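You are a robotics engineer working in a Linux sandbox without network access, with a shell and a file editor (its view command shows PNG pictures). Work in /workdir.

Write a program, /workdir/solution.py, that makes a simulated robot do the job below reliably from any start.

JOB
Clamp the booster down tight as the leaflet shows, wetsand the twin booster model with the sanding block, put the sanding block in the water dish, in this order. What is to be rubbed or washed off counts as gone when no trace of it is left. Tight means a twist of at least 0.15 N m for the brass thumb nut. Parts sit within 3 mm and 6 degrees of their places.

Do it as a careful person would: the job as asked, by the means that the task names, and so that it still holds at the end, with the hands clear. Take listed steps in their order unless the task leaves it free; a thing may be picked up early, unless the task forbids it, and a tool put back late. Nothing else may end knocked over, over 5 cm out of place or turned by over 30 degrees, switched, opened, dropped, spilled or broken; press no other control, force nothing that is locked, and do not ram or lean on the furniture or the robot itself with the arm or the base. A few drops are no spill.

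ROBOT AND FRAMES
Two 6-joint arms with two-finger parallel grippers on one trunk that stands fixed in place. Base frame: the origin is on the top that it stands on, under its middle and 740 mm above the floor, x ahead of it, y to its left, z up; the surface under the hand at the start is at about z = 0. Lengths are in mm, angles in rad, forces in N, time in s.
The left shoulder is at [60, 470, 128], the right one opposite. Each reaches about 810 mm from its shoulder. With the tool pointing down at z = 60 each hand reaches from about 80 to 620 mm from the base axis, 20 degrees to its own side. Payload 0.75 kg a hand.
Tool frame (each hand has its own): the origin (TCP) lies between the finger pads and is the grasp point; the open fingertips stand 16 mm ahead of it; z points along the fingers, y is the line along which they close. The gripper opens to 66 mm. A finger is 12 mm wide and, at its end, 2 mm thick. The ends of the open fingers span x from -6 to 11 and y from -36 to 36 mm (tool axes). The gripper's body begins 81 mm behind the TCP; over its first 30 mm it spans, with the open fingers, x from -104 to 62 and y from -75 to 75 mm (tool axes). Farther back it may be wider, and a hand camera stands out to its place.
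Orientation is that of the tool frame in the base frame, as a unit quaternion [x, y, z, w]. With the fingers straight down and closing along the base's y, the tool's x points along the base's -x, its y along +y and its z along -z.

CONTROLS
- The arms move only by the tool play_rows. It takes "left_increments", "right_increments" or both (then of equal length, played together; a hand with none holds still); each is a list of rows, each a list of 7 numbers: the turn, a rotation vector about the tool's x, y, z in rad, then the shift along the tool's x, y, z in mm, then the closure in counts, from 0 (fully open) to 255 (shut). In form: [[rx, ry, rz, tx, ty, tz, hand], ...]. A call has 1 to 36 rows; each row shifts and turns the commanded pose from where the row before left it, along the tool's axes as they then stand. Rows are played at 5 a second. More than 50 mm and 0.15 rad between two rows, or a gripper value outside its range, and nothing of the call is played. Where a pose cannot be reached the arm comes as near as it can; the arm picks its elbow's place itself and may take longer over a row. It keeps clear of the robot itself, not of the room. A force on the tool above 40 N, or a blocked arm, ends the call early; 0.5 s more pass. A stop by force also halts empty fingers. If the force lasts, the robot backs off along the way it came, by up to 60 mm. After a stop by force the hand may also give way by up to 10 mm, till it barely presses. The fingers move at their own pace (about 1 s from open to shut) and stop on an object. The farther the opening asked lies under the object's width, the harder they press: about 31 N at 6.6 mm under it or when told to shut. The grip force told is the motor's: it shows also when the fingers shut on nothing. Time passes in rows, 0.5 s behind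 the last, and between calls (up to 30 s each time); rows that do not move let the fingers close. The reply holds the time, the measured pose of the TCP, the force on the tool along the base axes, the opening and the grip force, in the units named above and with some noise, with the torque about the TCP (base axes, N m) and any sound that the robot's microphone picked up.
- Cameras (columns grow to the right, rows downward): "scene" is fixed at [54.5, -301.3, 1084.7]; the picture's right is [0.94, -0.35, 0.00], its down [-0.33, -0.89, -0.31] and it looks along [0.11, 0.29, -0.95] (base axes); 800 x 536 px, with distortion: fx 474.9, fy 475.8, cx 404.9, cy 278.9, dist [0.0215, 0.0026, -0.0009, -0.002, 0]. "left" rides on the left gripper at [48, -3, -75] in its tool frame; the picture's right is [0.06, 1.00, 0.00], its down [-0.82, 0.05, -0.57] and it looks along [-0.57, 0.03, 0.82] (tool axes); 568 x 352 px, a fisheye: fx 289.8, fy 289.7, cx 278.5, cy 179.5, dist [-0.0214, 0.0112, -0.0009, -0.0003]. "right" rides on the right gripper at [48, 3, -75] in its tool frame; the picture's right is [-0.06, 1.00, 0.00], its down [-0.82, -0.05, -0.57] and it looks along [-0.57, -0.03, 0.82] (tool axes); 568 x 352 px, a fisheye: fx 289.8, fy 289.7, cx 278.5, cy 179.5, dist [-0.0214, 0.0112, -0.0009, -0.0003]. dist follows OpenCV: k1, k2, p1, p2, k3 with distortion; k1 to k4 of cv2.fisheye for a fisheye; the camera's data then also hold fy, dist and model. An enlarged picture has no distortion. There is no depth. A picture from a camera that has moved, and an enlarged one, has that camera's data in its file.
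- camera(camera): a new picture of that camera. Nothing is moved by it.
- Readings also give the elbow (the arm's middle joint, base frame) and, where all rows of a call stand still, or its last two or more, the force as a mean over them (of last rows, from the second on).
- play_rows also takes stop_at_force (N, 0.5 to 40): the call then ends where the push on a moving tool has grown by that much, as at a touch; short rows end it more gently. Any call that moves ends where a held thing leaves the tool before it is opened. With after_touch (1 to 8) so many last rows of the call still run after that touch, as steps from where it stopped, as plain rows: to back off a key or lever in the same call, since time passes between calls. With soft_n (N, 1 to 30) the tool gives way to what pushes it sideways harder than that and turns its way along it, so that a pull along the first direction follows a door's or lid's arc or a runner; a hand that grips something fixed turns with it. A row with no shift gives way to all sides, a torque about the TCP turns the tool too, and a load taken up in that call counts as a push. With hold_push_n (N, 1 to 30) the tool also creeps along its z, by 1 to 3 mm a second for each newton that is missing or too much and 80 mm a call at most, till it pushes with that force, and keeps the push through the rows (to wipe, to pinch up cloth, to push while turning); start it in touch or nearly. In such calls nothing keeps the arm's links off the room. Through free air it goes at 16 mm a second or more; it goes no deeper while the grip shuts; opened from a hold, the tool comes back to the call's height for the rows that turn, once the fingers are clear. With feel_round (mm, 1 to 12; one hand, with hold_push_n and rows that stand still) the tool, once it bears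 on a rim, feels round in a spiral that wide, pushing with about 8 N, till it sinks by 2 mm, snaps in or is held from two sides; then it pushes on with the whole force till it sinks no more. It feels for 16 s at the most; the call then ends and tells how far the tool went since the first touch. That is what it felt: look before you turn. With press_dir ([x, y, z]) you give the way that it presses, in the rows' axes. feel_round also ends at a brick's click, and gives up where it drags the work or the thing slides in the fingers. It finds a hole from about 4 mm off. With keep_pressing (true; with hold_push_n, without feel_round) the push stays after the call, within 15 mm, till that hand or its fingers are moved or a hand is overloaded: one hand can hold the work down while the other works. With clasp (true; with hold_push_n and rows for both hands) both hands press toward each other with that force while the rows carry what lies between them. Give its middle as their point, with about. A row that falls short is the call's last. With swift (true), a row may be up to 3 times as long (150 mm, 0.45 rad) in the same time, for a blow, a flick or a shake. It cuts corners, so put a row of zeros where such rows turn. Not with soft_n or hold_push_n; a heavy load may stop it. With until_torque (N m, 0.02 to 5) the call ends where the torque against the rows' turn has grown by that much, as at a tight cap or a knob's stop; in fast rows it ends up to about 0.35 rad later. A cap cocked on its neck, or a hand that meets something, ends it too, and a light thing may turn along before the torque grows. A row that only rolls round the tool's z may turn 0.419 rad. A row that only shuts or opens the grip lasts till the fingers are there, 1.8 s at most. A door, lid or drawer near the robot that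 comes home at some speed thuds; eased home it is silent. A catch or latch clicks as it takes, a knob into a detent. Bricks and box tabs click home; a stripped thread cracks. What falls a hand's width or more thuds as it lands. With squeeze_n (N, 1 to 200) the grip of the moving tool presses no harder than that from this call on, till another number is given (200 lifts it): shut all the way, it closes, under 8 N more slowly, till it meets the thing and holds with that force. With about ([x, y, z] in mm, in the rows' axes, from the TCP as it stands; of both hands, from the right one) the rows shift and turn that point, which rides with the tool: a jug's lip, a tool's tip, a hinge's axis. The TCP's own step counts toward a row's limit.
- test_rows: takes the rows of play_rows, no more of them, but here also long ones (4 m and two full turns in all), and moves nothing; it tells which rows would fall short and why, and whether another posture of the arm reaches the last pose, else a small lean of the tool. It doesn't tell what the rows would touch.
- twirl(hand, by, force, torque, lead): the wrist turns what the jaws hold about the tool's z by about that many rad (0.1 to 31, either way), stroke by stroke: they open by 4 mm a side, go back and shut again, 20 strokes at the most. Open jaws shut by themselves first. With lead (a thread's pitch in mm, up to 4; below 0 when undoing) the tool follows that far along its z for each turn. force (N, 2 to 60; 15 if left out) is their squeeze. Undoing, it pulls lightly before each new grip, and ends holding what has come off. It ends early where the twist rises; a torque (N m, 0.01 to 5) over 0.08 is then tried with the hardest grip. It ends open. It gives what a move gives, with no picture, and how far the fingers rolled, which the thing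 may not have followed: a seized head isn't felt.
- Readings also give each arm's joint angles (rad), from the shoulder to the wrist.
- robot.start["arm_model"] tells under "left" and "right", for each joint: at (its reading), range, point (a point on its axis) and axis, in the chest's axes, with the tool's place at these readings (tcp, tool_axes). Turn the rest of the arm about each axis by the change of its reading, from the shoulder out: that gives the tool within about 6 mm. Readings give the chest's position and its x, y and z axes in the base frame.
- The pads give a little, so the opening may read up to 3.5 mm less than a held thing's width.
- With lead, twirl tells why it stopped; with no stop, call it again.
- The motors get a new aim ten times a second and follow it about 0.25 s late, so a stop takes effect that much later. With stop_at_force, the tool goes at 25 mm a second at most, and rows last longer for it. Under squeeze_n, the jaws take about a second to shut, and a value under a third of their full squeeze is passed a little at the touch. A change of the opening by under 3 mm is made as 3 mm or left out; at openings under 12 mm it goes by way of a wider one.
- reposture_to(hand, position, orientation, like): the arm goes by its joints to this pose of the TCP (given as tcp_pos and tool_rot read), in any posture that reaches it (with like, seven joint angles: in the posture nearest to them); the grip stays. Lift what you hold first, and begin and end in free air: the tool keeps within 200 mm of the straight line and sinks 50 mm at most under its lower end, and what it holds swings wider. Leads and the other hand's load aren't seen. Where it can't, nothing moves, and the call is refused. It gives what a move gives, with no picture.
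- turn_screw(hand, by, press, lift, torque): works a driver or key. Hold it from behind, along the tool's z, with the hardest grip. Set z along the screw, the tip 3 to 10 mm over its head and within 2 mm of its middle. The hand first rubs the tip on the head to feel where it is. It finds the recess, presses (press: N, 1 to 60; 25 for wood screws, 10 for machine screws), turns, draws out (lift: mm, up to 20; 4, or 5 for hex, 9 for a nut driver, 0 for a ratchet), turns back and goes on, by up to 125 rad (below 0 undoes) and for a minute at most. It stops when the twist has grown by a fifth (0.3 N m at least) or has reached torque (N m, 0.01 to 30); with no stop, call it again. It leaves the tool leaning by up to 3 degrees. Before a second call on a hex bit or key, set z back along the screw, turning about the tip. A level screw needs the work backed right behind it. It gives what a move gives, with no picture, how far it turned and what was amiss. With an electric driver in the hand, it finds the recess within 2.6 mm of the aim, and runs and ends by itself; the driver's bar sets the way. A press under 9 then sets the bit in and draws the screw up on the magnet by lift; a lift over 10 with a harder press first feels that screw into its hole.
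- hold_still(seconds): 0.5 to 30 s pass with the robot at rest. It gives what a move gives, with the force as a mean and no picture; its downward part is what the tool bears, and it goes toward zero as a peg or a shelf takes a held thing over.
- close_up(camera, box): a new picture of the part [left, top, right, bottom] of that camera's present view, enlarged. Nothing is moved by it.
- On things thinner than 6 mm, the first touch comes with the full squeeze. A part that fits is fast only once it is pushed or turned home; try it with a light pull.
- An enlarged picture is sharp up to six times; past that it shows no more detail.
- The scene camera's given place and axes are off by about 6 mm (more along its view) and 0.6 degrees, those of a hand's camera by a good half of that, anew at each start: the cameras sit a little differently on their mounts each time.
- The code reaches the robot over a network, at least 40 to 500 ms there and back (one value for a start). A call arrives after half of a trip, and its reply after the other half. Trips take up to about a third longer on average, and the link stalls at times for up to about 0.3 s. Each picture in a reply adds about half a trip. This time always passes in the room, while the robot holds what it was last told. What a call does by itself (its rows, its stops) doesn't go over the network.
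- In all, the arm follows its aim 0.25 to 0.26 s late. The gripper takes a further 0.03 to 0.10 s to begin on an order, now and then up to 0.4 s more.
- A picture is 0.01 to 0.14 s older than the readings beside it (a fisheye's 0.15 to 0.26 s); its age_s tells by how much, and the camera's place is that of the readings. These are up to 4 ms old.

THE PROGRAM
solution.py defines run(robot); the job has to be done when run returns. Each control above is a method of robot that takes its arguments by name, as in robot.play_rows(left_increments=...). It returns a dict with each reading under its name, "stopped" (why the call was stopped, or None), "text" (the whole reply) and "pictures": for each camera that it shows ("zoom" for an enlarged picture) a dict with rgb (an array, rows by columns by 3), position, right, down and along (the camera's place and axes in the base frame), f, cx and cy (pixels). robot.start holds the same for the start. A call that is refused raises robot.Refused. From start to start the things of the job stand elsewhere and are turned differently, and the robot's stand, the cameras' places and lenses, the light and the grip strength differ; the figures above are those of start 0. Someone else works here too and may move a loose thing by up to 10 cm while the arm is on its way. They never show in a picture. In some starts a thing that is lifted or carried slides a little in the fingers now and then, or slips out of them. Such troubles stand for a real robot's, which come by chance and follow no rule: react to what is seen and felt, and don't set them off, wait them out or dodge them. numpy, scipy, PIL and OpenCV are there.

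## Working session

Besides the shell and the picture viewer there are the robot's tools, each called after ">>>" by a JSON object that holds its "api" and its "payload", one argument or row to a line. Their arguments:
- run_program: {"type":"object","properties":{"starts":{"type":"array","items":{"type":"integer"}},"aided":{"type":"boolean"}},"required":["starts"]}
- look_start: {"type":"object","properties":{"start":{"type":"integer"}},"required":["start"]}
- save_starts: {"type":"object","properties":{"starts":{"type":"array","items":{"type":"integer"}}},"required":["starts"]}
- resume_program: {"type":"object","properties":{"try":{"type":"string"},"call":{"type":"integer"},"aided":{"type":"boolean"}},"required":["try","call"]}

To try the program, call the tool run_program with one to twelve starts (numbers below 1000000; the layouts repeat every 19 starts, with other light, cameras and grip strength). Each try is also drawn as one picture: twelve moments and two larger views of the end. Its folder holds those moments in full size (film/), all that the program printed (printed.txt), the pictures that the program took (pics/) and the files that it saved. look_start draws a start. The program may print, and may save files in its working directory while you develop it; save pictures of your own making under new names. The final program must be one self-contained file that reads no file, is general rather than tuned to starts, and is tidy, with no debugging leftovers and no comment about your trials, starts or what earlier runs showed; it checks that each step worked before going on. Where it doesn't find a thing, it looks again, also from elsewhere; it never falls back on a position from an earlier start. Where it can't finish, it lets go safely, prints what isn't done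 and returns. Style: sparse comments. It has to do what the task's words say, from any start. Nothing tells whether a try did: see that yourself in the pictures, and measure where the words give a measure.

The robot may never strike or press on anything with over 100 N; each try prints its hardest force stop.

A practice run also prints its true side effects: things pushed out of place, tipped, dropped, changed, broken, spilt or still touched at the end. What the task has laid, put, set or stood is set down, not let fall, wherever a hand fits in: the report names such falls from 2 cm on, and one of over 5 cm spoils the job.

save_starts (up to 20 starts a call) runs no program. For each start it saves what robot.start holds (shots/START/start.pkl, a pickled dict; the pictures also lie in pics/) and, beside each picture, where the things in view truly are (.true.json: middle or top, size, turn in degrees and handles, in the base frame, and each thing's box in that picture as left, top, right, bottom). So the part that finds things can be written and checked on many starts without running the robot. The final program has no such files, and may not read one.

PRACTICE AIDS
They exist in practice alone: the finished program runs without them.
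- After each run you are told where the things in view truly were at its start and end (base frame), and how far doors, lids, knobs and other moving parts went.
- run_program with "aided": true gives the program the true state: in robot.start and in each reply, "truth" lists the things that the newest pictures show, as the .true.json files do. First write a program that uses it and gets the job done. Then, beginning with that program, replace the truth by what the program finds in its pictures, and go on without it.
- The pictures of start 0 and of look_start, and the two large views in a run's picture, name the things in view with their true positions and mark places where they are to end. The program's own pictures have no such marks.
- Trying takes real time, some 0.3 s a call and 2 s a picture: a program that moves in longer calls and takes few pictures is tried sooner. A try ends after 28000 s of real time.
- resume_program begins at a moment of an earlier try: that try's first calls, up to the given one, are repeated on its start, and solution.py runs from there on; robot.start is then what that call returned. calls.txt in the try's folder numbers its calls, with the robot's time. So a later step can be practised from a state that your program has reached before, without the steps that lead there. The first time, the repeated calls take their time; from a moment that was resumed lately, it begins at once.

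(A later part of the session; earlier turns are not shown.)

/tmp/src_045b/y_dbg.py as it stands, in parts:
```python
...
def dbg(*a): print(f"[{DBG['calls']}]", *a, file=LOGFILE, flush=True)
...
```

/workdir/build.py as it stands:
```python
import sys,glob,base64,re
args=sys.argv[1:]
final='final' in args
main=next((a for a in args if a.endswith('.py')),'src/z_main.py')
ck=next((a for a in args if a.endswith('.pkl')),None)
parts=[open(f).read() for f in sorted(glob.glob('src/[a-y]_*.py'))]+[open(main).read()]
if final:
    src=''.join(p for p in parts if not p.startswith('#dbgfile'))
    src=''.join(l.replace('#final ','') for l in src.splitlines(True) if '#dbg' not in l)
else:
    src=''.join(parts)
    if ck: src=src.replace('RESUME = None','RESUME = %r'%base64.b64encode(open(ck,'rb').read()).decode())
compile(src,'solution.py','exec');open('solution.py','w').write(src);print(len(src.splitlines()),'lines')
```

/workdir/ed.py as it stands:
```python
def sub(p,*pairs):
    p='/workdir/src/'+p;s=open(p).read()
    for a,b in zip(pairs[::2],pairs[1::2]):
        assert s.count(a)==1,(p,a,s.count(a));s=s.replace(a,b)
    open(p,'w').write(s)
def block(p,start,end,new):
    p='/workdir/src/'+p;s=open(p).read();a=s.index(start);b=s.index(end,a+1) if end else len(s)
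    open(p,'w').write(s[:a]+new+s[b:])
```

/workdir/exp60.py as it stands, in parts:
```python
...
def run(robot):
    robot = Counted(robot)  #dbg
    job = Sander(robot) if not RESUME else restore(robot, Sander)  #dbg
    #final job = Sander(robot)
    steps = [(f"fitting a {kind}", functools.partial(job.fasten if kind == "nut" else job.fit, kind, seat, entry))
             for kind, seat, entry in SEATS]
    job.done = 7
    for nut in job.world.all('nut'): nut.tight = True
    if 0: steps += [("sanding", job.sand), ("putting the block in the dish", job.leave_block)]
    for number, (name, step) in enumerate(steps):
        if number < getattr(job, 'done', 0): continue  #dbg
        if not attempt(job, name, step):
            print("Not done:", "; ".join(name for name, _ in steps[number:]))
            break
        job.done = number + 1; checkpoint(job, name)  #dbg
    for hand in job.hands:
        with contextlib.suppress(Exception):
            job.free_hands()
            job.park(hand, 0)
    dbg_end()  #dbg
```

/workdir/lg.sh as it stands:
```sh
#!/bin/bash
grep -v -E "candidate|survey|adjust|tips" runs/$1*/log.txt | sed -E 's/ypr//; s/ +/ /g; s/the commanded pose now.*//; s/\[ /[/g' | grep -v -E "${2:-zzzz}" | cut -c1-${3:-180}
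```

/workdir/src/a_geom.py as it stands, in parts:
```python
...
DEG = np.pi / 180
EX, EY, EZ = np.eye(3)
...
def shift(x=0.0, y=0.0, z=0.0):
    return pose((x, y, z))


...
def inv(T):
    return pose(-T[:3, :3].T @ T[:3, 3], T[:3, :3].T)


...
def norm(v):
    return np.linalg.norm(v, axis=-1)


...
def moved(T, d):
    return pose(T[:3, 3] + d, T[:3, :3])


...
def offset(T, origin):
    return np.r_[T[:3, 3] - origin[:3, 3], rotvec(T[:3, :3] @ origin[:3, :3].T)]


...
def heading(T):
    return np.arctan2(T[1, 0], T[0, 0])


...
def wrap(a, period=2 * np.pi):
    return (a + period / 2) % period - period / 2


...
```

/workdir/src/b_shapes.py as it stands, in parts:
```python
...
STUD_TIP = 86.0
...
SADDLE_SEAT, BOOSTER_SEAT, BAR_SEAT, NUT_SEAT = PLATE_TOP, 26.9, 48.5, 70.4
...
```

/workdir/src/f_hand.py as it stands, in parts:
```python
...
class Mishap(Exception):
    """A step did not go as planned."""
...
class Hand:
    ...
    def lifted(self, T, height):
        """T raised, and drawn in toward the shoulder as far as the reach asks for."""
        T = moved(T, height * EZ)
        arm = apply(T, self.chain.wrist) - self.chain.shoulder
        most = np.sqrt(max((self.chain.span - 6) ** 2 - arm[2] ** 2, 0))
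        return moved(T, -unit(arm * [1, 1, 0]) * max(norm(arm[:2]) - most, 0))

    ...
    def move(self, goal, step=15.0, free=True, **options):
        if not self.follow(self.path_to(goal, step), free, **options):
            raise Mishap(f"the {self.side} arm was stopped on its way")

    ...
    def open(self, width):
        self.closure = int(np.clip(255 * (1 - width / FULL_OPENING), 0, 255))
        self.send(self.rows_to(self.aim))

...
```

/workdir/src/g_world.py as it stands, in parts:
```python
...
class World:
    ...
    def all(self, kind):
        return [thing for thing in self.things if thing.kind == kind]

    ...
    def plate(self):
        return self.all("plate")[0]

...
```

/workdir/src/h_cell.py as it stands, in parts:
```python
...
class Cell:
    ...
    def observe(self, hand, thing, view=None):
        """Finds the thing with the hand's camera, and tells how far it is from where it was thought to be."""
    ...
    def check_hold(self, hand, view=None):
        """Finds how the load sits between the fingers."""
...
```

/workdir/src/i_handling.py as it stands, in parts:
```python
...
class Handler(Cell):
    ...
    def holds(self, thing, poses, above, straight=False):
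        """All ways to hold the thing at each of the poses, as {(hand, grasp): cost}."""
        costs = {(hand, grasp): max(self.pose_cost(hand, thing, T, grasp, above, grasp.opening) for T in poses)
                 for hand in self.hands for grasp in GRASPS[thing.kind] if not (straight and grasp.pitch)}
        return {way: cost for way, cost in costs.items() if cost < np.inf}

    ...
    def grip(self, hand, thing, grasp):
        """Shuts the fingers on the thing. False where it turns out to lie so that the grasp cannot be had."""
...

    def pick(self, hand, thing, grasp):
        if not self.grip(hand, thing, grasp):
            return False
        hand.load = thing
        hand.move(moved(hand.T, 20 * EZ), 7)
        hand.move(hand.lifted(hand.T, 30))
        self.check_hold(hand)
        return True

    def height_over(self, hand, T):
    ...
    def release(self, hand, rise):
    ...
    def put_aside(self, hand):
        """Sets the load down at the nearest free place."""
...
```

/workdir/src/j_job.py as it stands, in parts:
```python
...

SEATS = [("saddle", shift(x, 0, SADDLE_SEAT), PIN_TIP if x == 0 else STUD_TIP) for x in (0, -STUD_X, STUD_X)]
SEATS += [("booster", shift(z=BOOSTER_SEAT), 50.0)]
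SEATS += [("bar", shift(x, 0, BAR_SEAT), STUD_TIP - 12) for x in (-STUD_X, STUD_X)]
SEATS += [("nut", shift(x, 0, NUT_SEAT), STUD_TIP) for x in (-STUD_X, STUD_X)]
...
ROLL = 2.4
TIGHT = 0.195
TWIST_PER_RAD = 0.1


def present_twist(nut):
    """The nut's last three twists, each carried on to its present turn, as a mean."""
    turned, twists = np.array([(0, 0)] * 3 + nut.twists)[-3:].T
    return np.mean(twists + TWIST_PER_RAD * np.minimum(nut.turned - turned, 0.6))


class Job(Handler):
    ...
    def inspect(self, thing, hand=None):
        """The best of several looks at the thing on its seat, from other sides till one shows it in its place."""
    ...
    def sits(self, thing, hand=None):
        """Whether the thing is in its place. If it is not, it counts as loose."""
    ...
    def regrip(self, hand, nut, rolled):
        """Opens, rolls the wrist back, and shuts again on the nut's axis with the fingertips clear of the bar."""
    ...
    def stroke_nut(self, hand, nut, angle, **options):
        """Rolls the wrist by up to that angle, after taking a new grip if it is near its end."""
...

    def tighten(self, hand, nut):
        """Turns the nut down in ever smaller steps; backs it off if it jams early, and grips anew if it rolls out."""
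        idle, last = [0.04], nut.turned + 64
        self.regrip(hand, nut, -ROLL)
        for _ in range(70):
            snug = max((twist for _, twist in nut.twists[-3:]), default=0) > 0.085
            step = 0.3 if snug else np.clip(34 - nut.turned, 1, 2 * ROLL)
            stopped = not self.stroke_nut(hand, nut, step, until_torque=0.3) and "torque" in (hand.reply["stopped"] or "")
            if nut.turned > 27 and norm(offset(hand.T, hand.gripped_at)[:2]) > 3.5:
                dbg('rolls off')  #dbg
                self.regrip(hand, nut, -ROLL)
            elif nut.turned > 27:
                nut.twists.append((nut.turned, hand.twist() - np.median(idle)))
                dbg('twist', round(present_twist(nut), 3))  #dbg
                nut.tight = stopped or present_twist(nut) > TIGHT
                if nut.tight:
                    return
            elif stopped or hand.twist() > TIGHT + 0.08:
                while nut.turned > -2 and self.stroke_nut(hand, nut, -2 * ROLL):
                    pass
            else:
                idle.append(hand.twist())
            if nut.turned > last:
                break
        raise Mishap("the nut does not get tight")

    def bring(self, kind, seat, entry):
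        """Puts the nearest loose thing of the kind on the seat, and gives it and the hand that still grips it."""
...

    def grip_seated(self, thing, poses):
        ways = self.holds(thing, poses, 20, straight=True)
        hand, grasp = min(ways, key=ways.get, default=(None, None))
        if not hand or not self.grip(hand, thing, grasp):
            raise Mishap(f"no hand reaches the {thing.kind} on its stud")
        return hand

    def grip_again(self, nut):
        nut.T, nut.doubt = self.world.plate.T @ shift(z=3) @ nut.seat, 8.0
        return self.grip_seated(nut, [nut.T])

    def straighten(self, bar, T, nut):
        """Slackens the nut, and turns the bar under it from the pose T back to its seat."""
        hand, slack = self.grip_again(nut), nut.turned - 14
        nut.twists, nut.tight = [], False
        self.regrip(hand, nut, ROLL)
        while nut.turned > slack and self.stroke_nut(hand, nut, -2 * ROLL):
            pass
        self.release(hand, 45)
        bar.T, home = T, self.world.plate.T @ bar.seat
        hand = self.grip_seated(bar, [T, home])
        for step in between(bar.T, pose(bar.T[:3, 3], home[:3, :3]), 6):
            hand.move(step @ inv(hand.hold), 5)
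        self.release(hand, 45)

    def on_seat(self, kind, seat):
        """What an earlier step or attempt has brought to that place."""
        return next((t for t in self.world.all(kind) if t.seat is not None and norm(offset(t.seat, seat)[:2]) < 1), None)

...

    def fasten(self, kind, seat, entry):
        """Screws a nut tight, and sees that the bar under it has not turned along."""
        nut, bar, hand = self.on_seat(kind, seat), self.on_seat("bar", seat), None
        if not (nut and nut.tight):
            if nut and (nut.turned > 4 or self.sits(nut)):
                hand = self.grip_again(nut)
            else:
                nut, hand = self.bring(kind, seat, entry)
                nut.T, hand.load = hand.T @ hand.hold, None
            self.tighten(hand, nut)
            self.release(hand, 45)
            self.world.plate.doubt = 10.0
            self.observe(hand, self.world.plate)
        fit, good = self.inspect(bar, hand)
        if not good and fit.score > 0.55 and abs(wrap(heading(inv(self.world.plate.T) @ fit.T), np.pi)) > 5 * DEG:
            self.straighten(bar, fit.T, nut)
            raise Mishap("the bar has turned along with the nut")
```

View /workdir/runs/046_start314/film.png

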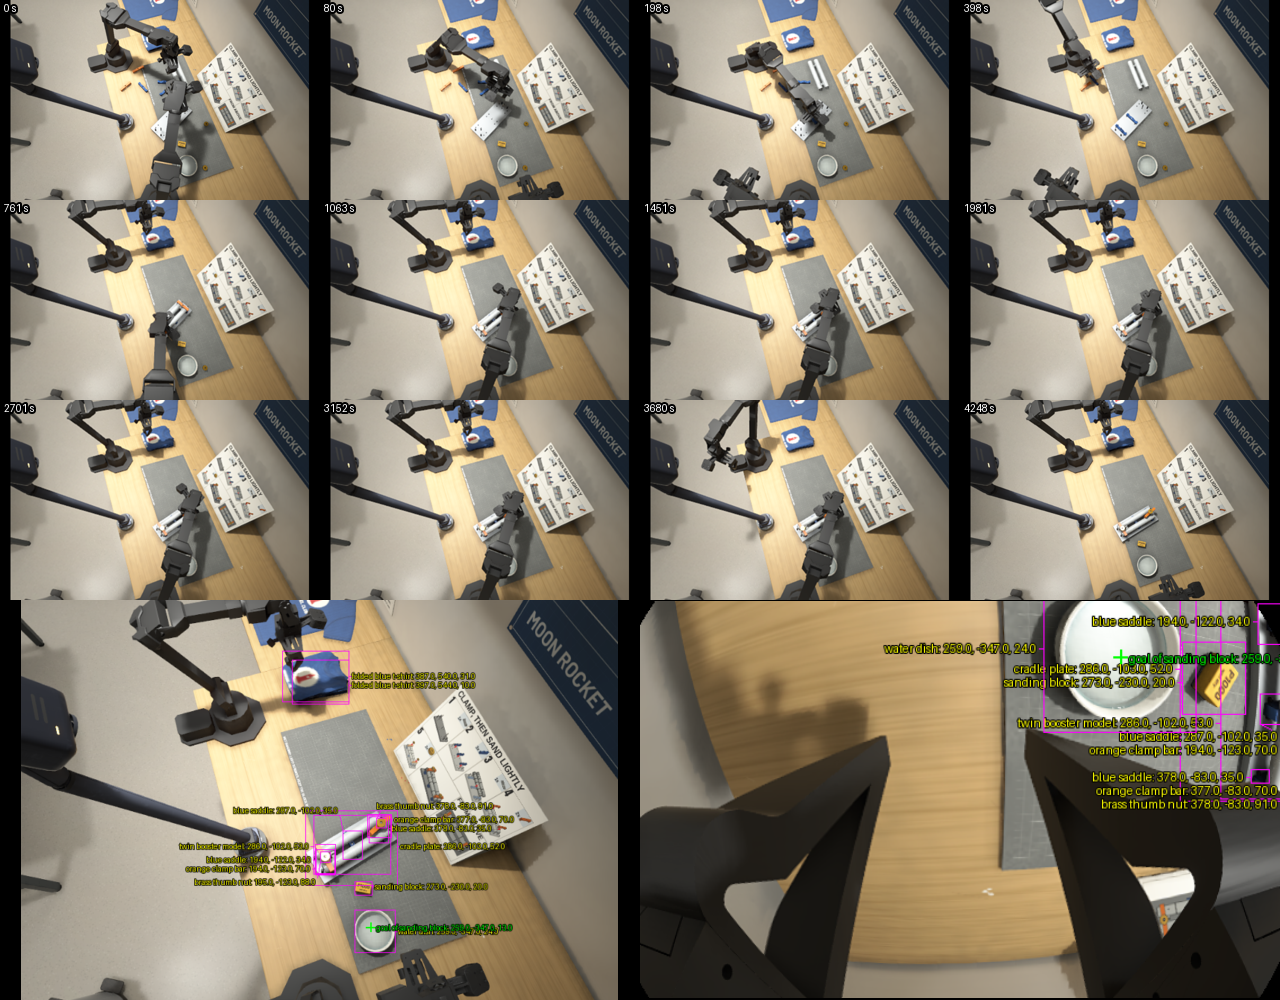

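```bash
cd /workdir && python - <<'E'
from ed import sub, block
sub('i_handling.py','''    def pick(self, hand, thing, grasp):
        if not self.grip(hand, thing, grasp):
            return False
        hand.load = thing
        hand.move(moved(hand.T, 20 * EZ), 7)
        hand.move(hand.lifted(hand.T, 30))
        self.check_hold(hand)
        return True
''','''    def lift(self, hand, thing):
        hand.load = thing
        hand.move(moved(hand.T, 20 * EZ), 7)
        hand.move(hand.lifted(hand.T, 30))
        self.check_hold(hand)

    def pick(self, hand, thing, grasp):
        if not self.grip(hand, thing, grasp):
            return False
        self.lift(hand, thing)
        return True
''')
sub('j_job.py','''TIGHT = 0.195
''','''TIGHT = 0.195
ROLLS_OUT = 0.17  # it takes at least this twist to roll the nut out of the pads
''',
'''            if nut.turned > 27 and norm(offset(hand.T, hand.gripped_at)[:2]) > 3.5:
                dbg('rolls off')  #dbg
                self.regrip(hand, nut, -ROLL)
            elif nut.turned > 27:
                nut.twists.append((nut.turned, hand.twist() - np.median(idle)))
                dbg('twist', round(present_twist(nut), 3))  #dbg
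                nut.tight = stopped or present_twist(nut) > TIGHT
                if nut.tight:
                    return
''','''            if nut.turned > 27:
                twist, rolled_out = hand.twist() - np.median(idle), norm(offset(hand.T, hand.gripped_at)[:2]) > 3.5
                nut.twists.append((nut.turned, max(twist, ROLLS_OUT) if rolled_out else twist))
                dbg('twist', round(present_twist(nut), 3), 'rolls out' * int(rolled_out))  #dbg
                nut.tight = stopped or present_twist(nut) > TIGHT
                if nut.tight:
                    return
                if rolled_out:
                    self.regrip(hand, nut, -ROLL)
''',
'''                while nut.turned > -2 and self.stroke_nut(hand, nut, -2 * ROLL):
                    pass
''','''                self.unscrew(hand, nut)
''',
'''    def tighten(self, hand, nut):''','''    def unscrew(self, hand, nut):
        while nut.turned > -2 and self.stroke_nut(hand, nut, -2 * ROLL):
            pass

    def tighten(self, hand, nut):''')
block('j_job.py','    def grip_seated(','    def on_seat(','''    def grip_again(self, nut):
        nut.T, nut.doubt = self.world.plate.T @ shift(z=3) @ nut.seat, 8.0
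        ways = self.holds(nut, [nut.T], 20, straight=True)
        hand, grasp = min(ways, key=ways.get, default=(None, None))
        if not hand or not self.grip(hand, nut, grasp):
            raise Mishap("no hand reaches the nut on its stud")
        return hand

    def take_off(self, nut):
        hand = self.grip_again(nut)
        self.regrip(hand, nut, ROLL)
        self.unscrew(hand, nut)
        self.regrip(hand, nut, 0)
        nut.seat, nut.turned, nut.twists, nut.tight = None, 0.0, [], False
        hand.hold = inv(hand.grasp.T)
        self.lift(hand, nut)
        self.put_aside(hand)

''')
block('j_job.py','    def fasten(',None,'''    def fasten(self, kind, seat, entry):
        """Screws a nut tight. If the bar under it has turned along, both come off again."""
        nut, hand = self.on_seat(kind, seat), None
        if not self.on_seat("bar", seat):
            if nut:
                self.take_off(nut)
            self.fit("bar", shift(seat[0, 3], 0, BAR_SEAT), BAR_ENTRY)
            nut = None
        if not (nut and nut.tight):
            if nut and (nut.turned > 4 or self.sits(nut)):
                hand = self.grip_again(nut)
            else:
                nut, hand = self.bring(kind, seat, entry)
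                nut.T, hand.load = hand.T @ hand.hold, None
            self.tighten(hand, nut)
            self.release(hand, 45)
            self.world.plate.doubt = 10.0
            self.observe(hand, self.world.plate)
        bar = self.on_seat("bar", seat)
        fit, good = self.inspect(bar, hand)
        if not good and fit.score > 0.55 and abs(wrap(heading(inv(self.world.plate.T) @ fit.T), np.pi)) > 5 * DEG:
            bar.seat, bar.T = None, fit.T
            raise Mishap("the bar has turned along with the nut")
''')
sub('j_job.py','SEATS = [("saddle"','BAR_ENTRY = STUD_TIP - 12\nSEATS = [("saddle"','BAR_SEAT), STUD_TIP - 12)','BAR_SEAT), BAR_ENTRY)')
s=open('src/z_main.py').read()
s=s.replace("    steps += [(\"sanding\"","    job.done = 7\n    for nut in job.world.all('nut'): nut.tight = True\n    if 0: steps += [(\"sanding\"")
open('exp60.py','w').write(s)
E
python build.py final && python lint.py; python build.py exp60.py runs/044_start314/ck_603.pkl
```

```text
2137 lines
unused def run
undefined set()
long []
blank [] []
dbg []
2239 lines
```

>>> {"api": "resume_program", "payload": {
  "try": "044_start314",
  "call": 603
}}

```text
start 314: the program ran to its end; ended at 1641 s after 301 calls; force stops 0; side effects: none; picture: runs/047_start314/film.png
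truly, at the start (base frame, mm): cradle plate middle [271.0, -73.0, 52.0], turned 27.0 degrees; twin booster model middle [420.0, 210.0, 24.0], turned -91.0 degrees; blue saddle middle [296.0, 121.0, 19.0], turned -68.0 degrees; blue saddle middle [311.0, 186.0, 19.0], turned -110.0 degrees; blue saddle middle [168.0, 198.0, 11.0], turned -157.0 degrees; orange clamp bar middle [177.0, 338.0, 15.0], turned -81.0 degrees; orange clamp bar middle [61.0, 241.0, 11.0], turned -65.0 degrees; brass thumb nut middle [458.0, -167.0, 16.0], turned 132.0 degrees; brass thumb nut middle [349.0, -391.0, 16.0], turned -13.0 degrees; sanding block middle [274.0, -231.0, 20.0], turned -30.0 degrees; wet dish top [260.0, -348.0, 13.0], turned -91.0 degrees; sanding board middle [350.0, -39.0, 4.0], turned -91.0 degrees; water dish middle [260.0, -348.0, 24.0], turned -91.0 degrees; cradle leaflet middle [642.0, -39.0, 133.0], turned -89.0 degrees; folded blue t-shirt middle [387.0, 540.0, 31.0], turned -89.0 degrees; folded blue t-shirt middle [397.0, 544.0, 10.0], turned -91.0 degrees
truly, at the end (base frame, mm): cradle plate middle [279.0, -89.0, 52.0], turned 19.0 degrees; twin booster model middle [280.0, -89.0, 53.0], turned 19.0 degrees; blue saddle middle [279.0, -89.0, 34.0], turned -161.0 degrees; blue saddle middle [190.0, -120.0, 34.0], turned -161.0 degrees; blue saddle middle [368.0, -58.0, 34.0], turned 19.0 degrees; orange clamp bar middle [368.0, -58.0, 70.0], turned -161.0 degrees; orange clamp bar middle [191.0, -121.0, 70.0], turned 19.0 degrees; brass thumb nut middle [191.0, -120.0, 88.0], turned 50.0 degrees; brass thumb nut middle [368.0, -59.0, 88.0], turned -156.0 degrees; sanding block middle [274.0, -231.0, 20.0], turned -30.0 degrees; wet dish top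 [260.0, -347.0, 13.0], turned -91.0 degrees; folded blue t-shirt middle [387.0, 540.0, 31.0], turned -89.0 degrees; folded blue t-shirt middle [397.0, 544.0, 10.0], turned -91.0 degrees; water dish middle [260.0, -347.0, 24.0], turned -91.0 degrees
fitting a nut: the bar has turned along with the nut
```

```bash
cd /workdir && ./lg.sh 047_start314 "settle|rub|rose|opened|resynced|fit nut|fit plate" 150 | tail -75; python build.py
```

```text
[682] regrip [-0.5 0.1 20.7] over seat [0.8 -1.2 7.9] [-0.3, -0.9, 5.0]
[683] nut 14.6 at [374.5 -53.3 107.7] f [2.1, 0.0, 4.4] twist -0.03 24.7
[689] regrip [0. -0.1 19.9] over seat [0.7 -0.9 9. ] [-3.1, -5.3, 0.7]
[690] nut 9.8 at [374.3 -53.4 108.1] f [2.4, 4.3, 9.1] twist -0.04 24.7
[697] regrip [-0.6 1. 20.7] over seat [1.4 -0.7 9.7] [-4.4, -5.5, -0.1]
[698] nut 5.0 at [375. -53.1 109.4] f [-1.4, -1.8, 4.2] twist -0.04 24.7
[704] regrip [-0.6 0.3 19.9] over seat [1. -0.9 10.4] [-3.3, -4.2, 1.2]
[705] nut 0.2 at [375.2 -52.8 109. ] f [3.5, 4.5, 7.8] twist -0.03 24.7
[714] regrip [0.5 0.3 20.7] over seat [1.2 -0.9 11.2] [-4.2, -6.0, 0.8]
[715] nut -4.6 at [374.3 -53.1 110.5] f [-2.8, -5.0, 2.0] twist -0.01 25.0
[722] regrip [-0. -0.6 21.4] over seat [0.4 -2.1 11. ] [0.4, -0.2, 4.4]
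[731] r {'hold_push_n': 3} at [461.1 -74.8 33.9] f [-6.8, -6.6, 3.4] gap 25.2 
[731] set down, above by 4.293229400834218
[735] direct bar right 0 5.549986007294084
[740] fit bar 0.89/0.53 [373.1 -53.1 62. ] [-62.3 1.3 -9.1] moved [6.3 0.7 3.7]
[742] fit bar 0.87/0.60 [372.1 -54. 60.3] [-62.4 1.7 -9. ] moved [-1. -0.9 -1.6]
[749] r {'stop_at_force': 12} at [373.9 -52.8 95.6] f [2.1, 0.3, 2.2] gap 30.2 
[751] shut 13.4 19.9 [1.5 1.1 0.6]
[754] fit bar 0.86/0.51 hold [-2. 0.1 -0.2 -0.2 0.1 0.2]
[759] fit bar 0.90/0.51 hold [-2.1 0.1 0.1 -0.2 0.1 0.2]
[761] fit bar 0.91/0.51 hold [-2.1 0.1 0.1 -0.2 0.1 0.2]
[767] r {'hold_push_n': 5} at [374.1 -54. 91.9] f [-1.6, -2.0, 5.7] gap 13.4 
[767] pressed [-0.3 0.9 1.7 0.4 -0.4 -0.3]
[772] fit bar 0.92/0.58 seat [-0.1 1.5 1.8 1.2 0. -0.1]
[772] direct nut right 0 0.15673326026333712
[782] r {'stop_at_force': 12} at [457.3 -74.1 33.3] f [0.7, 1.5, 2.1] gap 42.5 
[784] shut 25.2 20.3 [-0.1 0.1 0.4]
[796] r {'hold_push_n': 5} at [371. -51.1 108.2] f [1.8, 1.8, 5.7] gap 25.0 
[796] pressed [0.7 -0.5 8.3 0.4 -0.3 -0.4]
[806] regrip [-0.1 0.4 20.6] over seat [1.1 -1.1 8.5] [-0.9, -3.0, 4.4]
[807] r {'until_torque': 0.3, 'hold_push_n': 2} at [373.7 -52.9 109.3] f [1.7, 1.4, 8.5] gap 24.7 
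[807] nut 4.8 at [373.7 -52.9 109.3] f [1.7, 1.4, 8.5] twist 0.01 24.7
[814] regrip [0.5 0.3 19.6] over seat [1.2 -1.2 7.8] [-1.8, -2.2, 3.9]
[815] nut 9.6 at [374. -53.3 107.7] f [-3.7, -6.5, 0.7] twist 0.07 24.7
[825] regrip [1.4 -0. 18.6] over seat [0.9 -1. 7. ] [-0.8, -2.2, 2.1]
[826] nut 14.4 at [374.1 -54.3 106.6] f [2.9, 3.7, 3.3] twist 0.02 25.0
[834] regrip [0.2 -0.3 20.7] over seat [0.9 -0.9 6.3] [-0.9, -0.9, 3.5]
[835] nut 19.2 at [374. -53.4 107.5] f [-1.0, -2.6, 1.9] twist 0.06 24.7
[844] regrip [-0.4 0.2 20.3] over seat [1. -1.1 5.7] [-4.5, -5.9, 0.0]
[845] nut 23.9 at [374.2 -53.1 106.6] f [1.8, 2.3, 2.4] twist 0.07 24.7
[852] regrip [2.5 0.3 18. ] over seat [0.8 -1.3 4.6] [-1.4, -1.3, 2.4]
[853] nut 28.7 at [374.8 -56.4 103.3] f [0.8, 0.4, 5.0] twist 0.06 25.0
[853] twist 0.097 rolls out
[860] regrip [-0.6 -0.1 20.9] over seat [1.3 -2.7 3.8] [0.2, 0.0, 5.1]
[861] nut 29.0 at [376.1 -55.4 106.3] f [-4.1, -6.9, -0.3] twist 0.03 24.7
[861] twist 0.079 
[862] nut 29.3 at [376. -55.7 106.1] f [-3.4, -7.1, 0.0] twist 0.06 25.0
[862] twist 0.081 
[863] nut 29.6 at [375.7 -56.1 106. ] f [1.4, 1.1, 9.2] twist 0.03 25.0
[863] twist 0.017 
[864] nut 33.5 at [374.5 -54.1 105.3] f [-3.9, -5.5, -0.3] twist 0.04 24.7
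[864] twist 0.031 
[870] regrip [-0.3 -0.2 21.4] over seat [1. -2.4 3.1] [1.0, 1.2, 5.7]
[871] nut 34.5 at [375.5 -56. 106.1] f [-2.8, -4.0, 5.6] twist 0.03 25.0
[871] twist 0.021 
[872] nut 35.5 at [374.7 -55.6 105.9] f [-6.0, -8.6, 3.3] twist 0.08 25.0
[872] twist 0.038 
[873] nut 36.5 at [374.3 -55.1 105.6] f [-2.3, -3.2, 5.7] twist 0.03 25.0
[873] twist 0.034 
[874] nut 37.5 at [374.2 -54.3 105.5] f [-5.3, -6.3, 3.0] twist 0.08 24.7
[874] twist 0.053 
[875] nut 38.3 at [374.6 -54. 105.1] f [-0.2, 0.3, 4.9] twist 0.14 24.7
[875] twist 0.073 
[884] regrip [0.8 -0. 18.4] over seat [1.3 -2.3 2.5] [0.0, 1.3, 4.0]
[885] nut 38.6 at [374.8 -54.9 102.4] f [0.5, 0.7, 3.2] twist 0.12 24.7
[885] twist 0.094 
[886] nut 38.9 at [374.6 -54.7 102.4] f [-4.7, -7.2, 0.8] twist 0.17 24.7
[886] twist 0.123 
[887] nut 39.2 at [374.7 -54.6 102.4] f [-2.6, -4.5, 0.3] twist 0.27 24.7
[887] twist 0.168 
[888] nut 39.5 at [375. -54.8 102.3] f [-1.1, -1.9, -0.5] twist 0.30 24.7
[888] twist 0.228 
[893] fit bar 0.83/0.43 seat [-0.5 -0.3 2.9 -0.7 0.4 0.1]
[893] CHECKPOINT fitting a nut t 1623.2 cpu 20
[904] END t 1640.7 cpu 20
2237 lines
```

```bash
cd /workdir && rm -rf /tmp/src_047 && cp -r src /tmp/src_047 && df -h /workdir | tail -1 && du -sh runs
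```

```text
/dev/vda        252G  6.4G   75G   8% /
4.6G	runs
```

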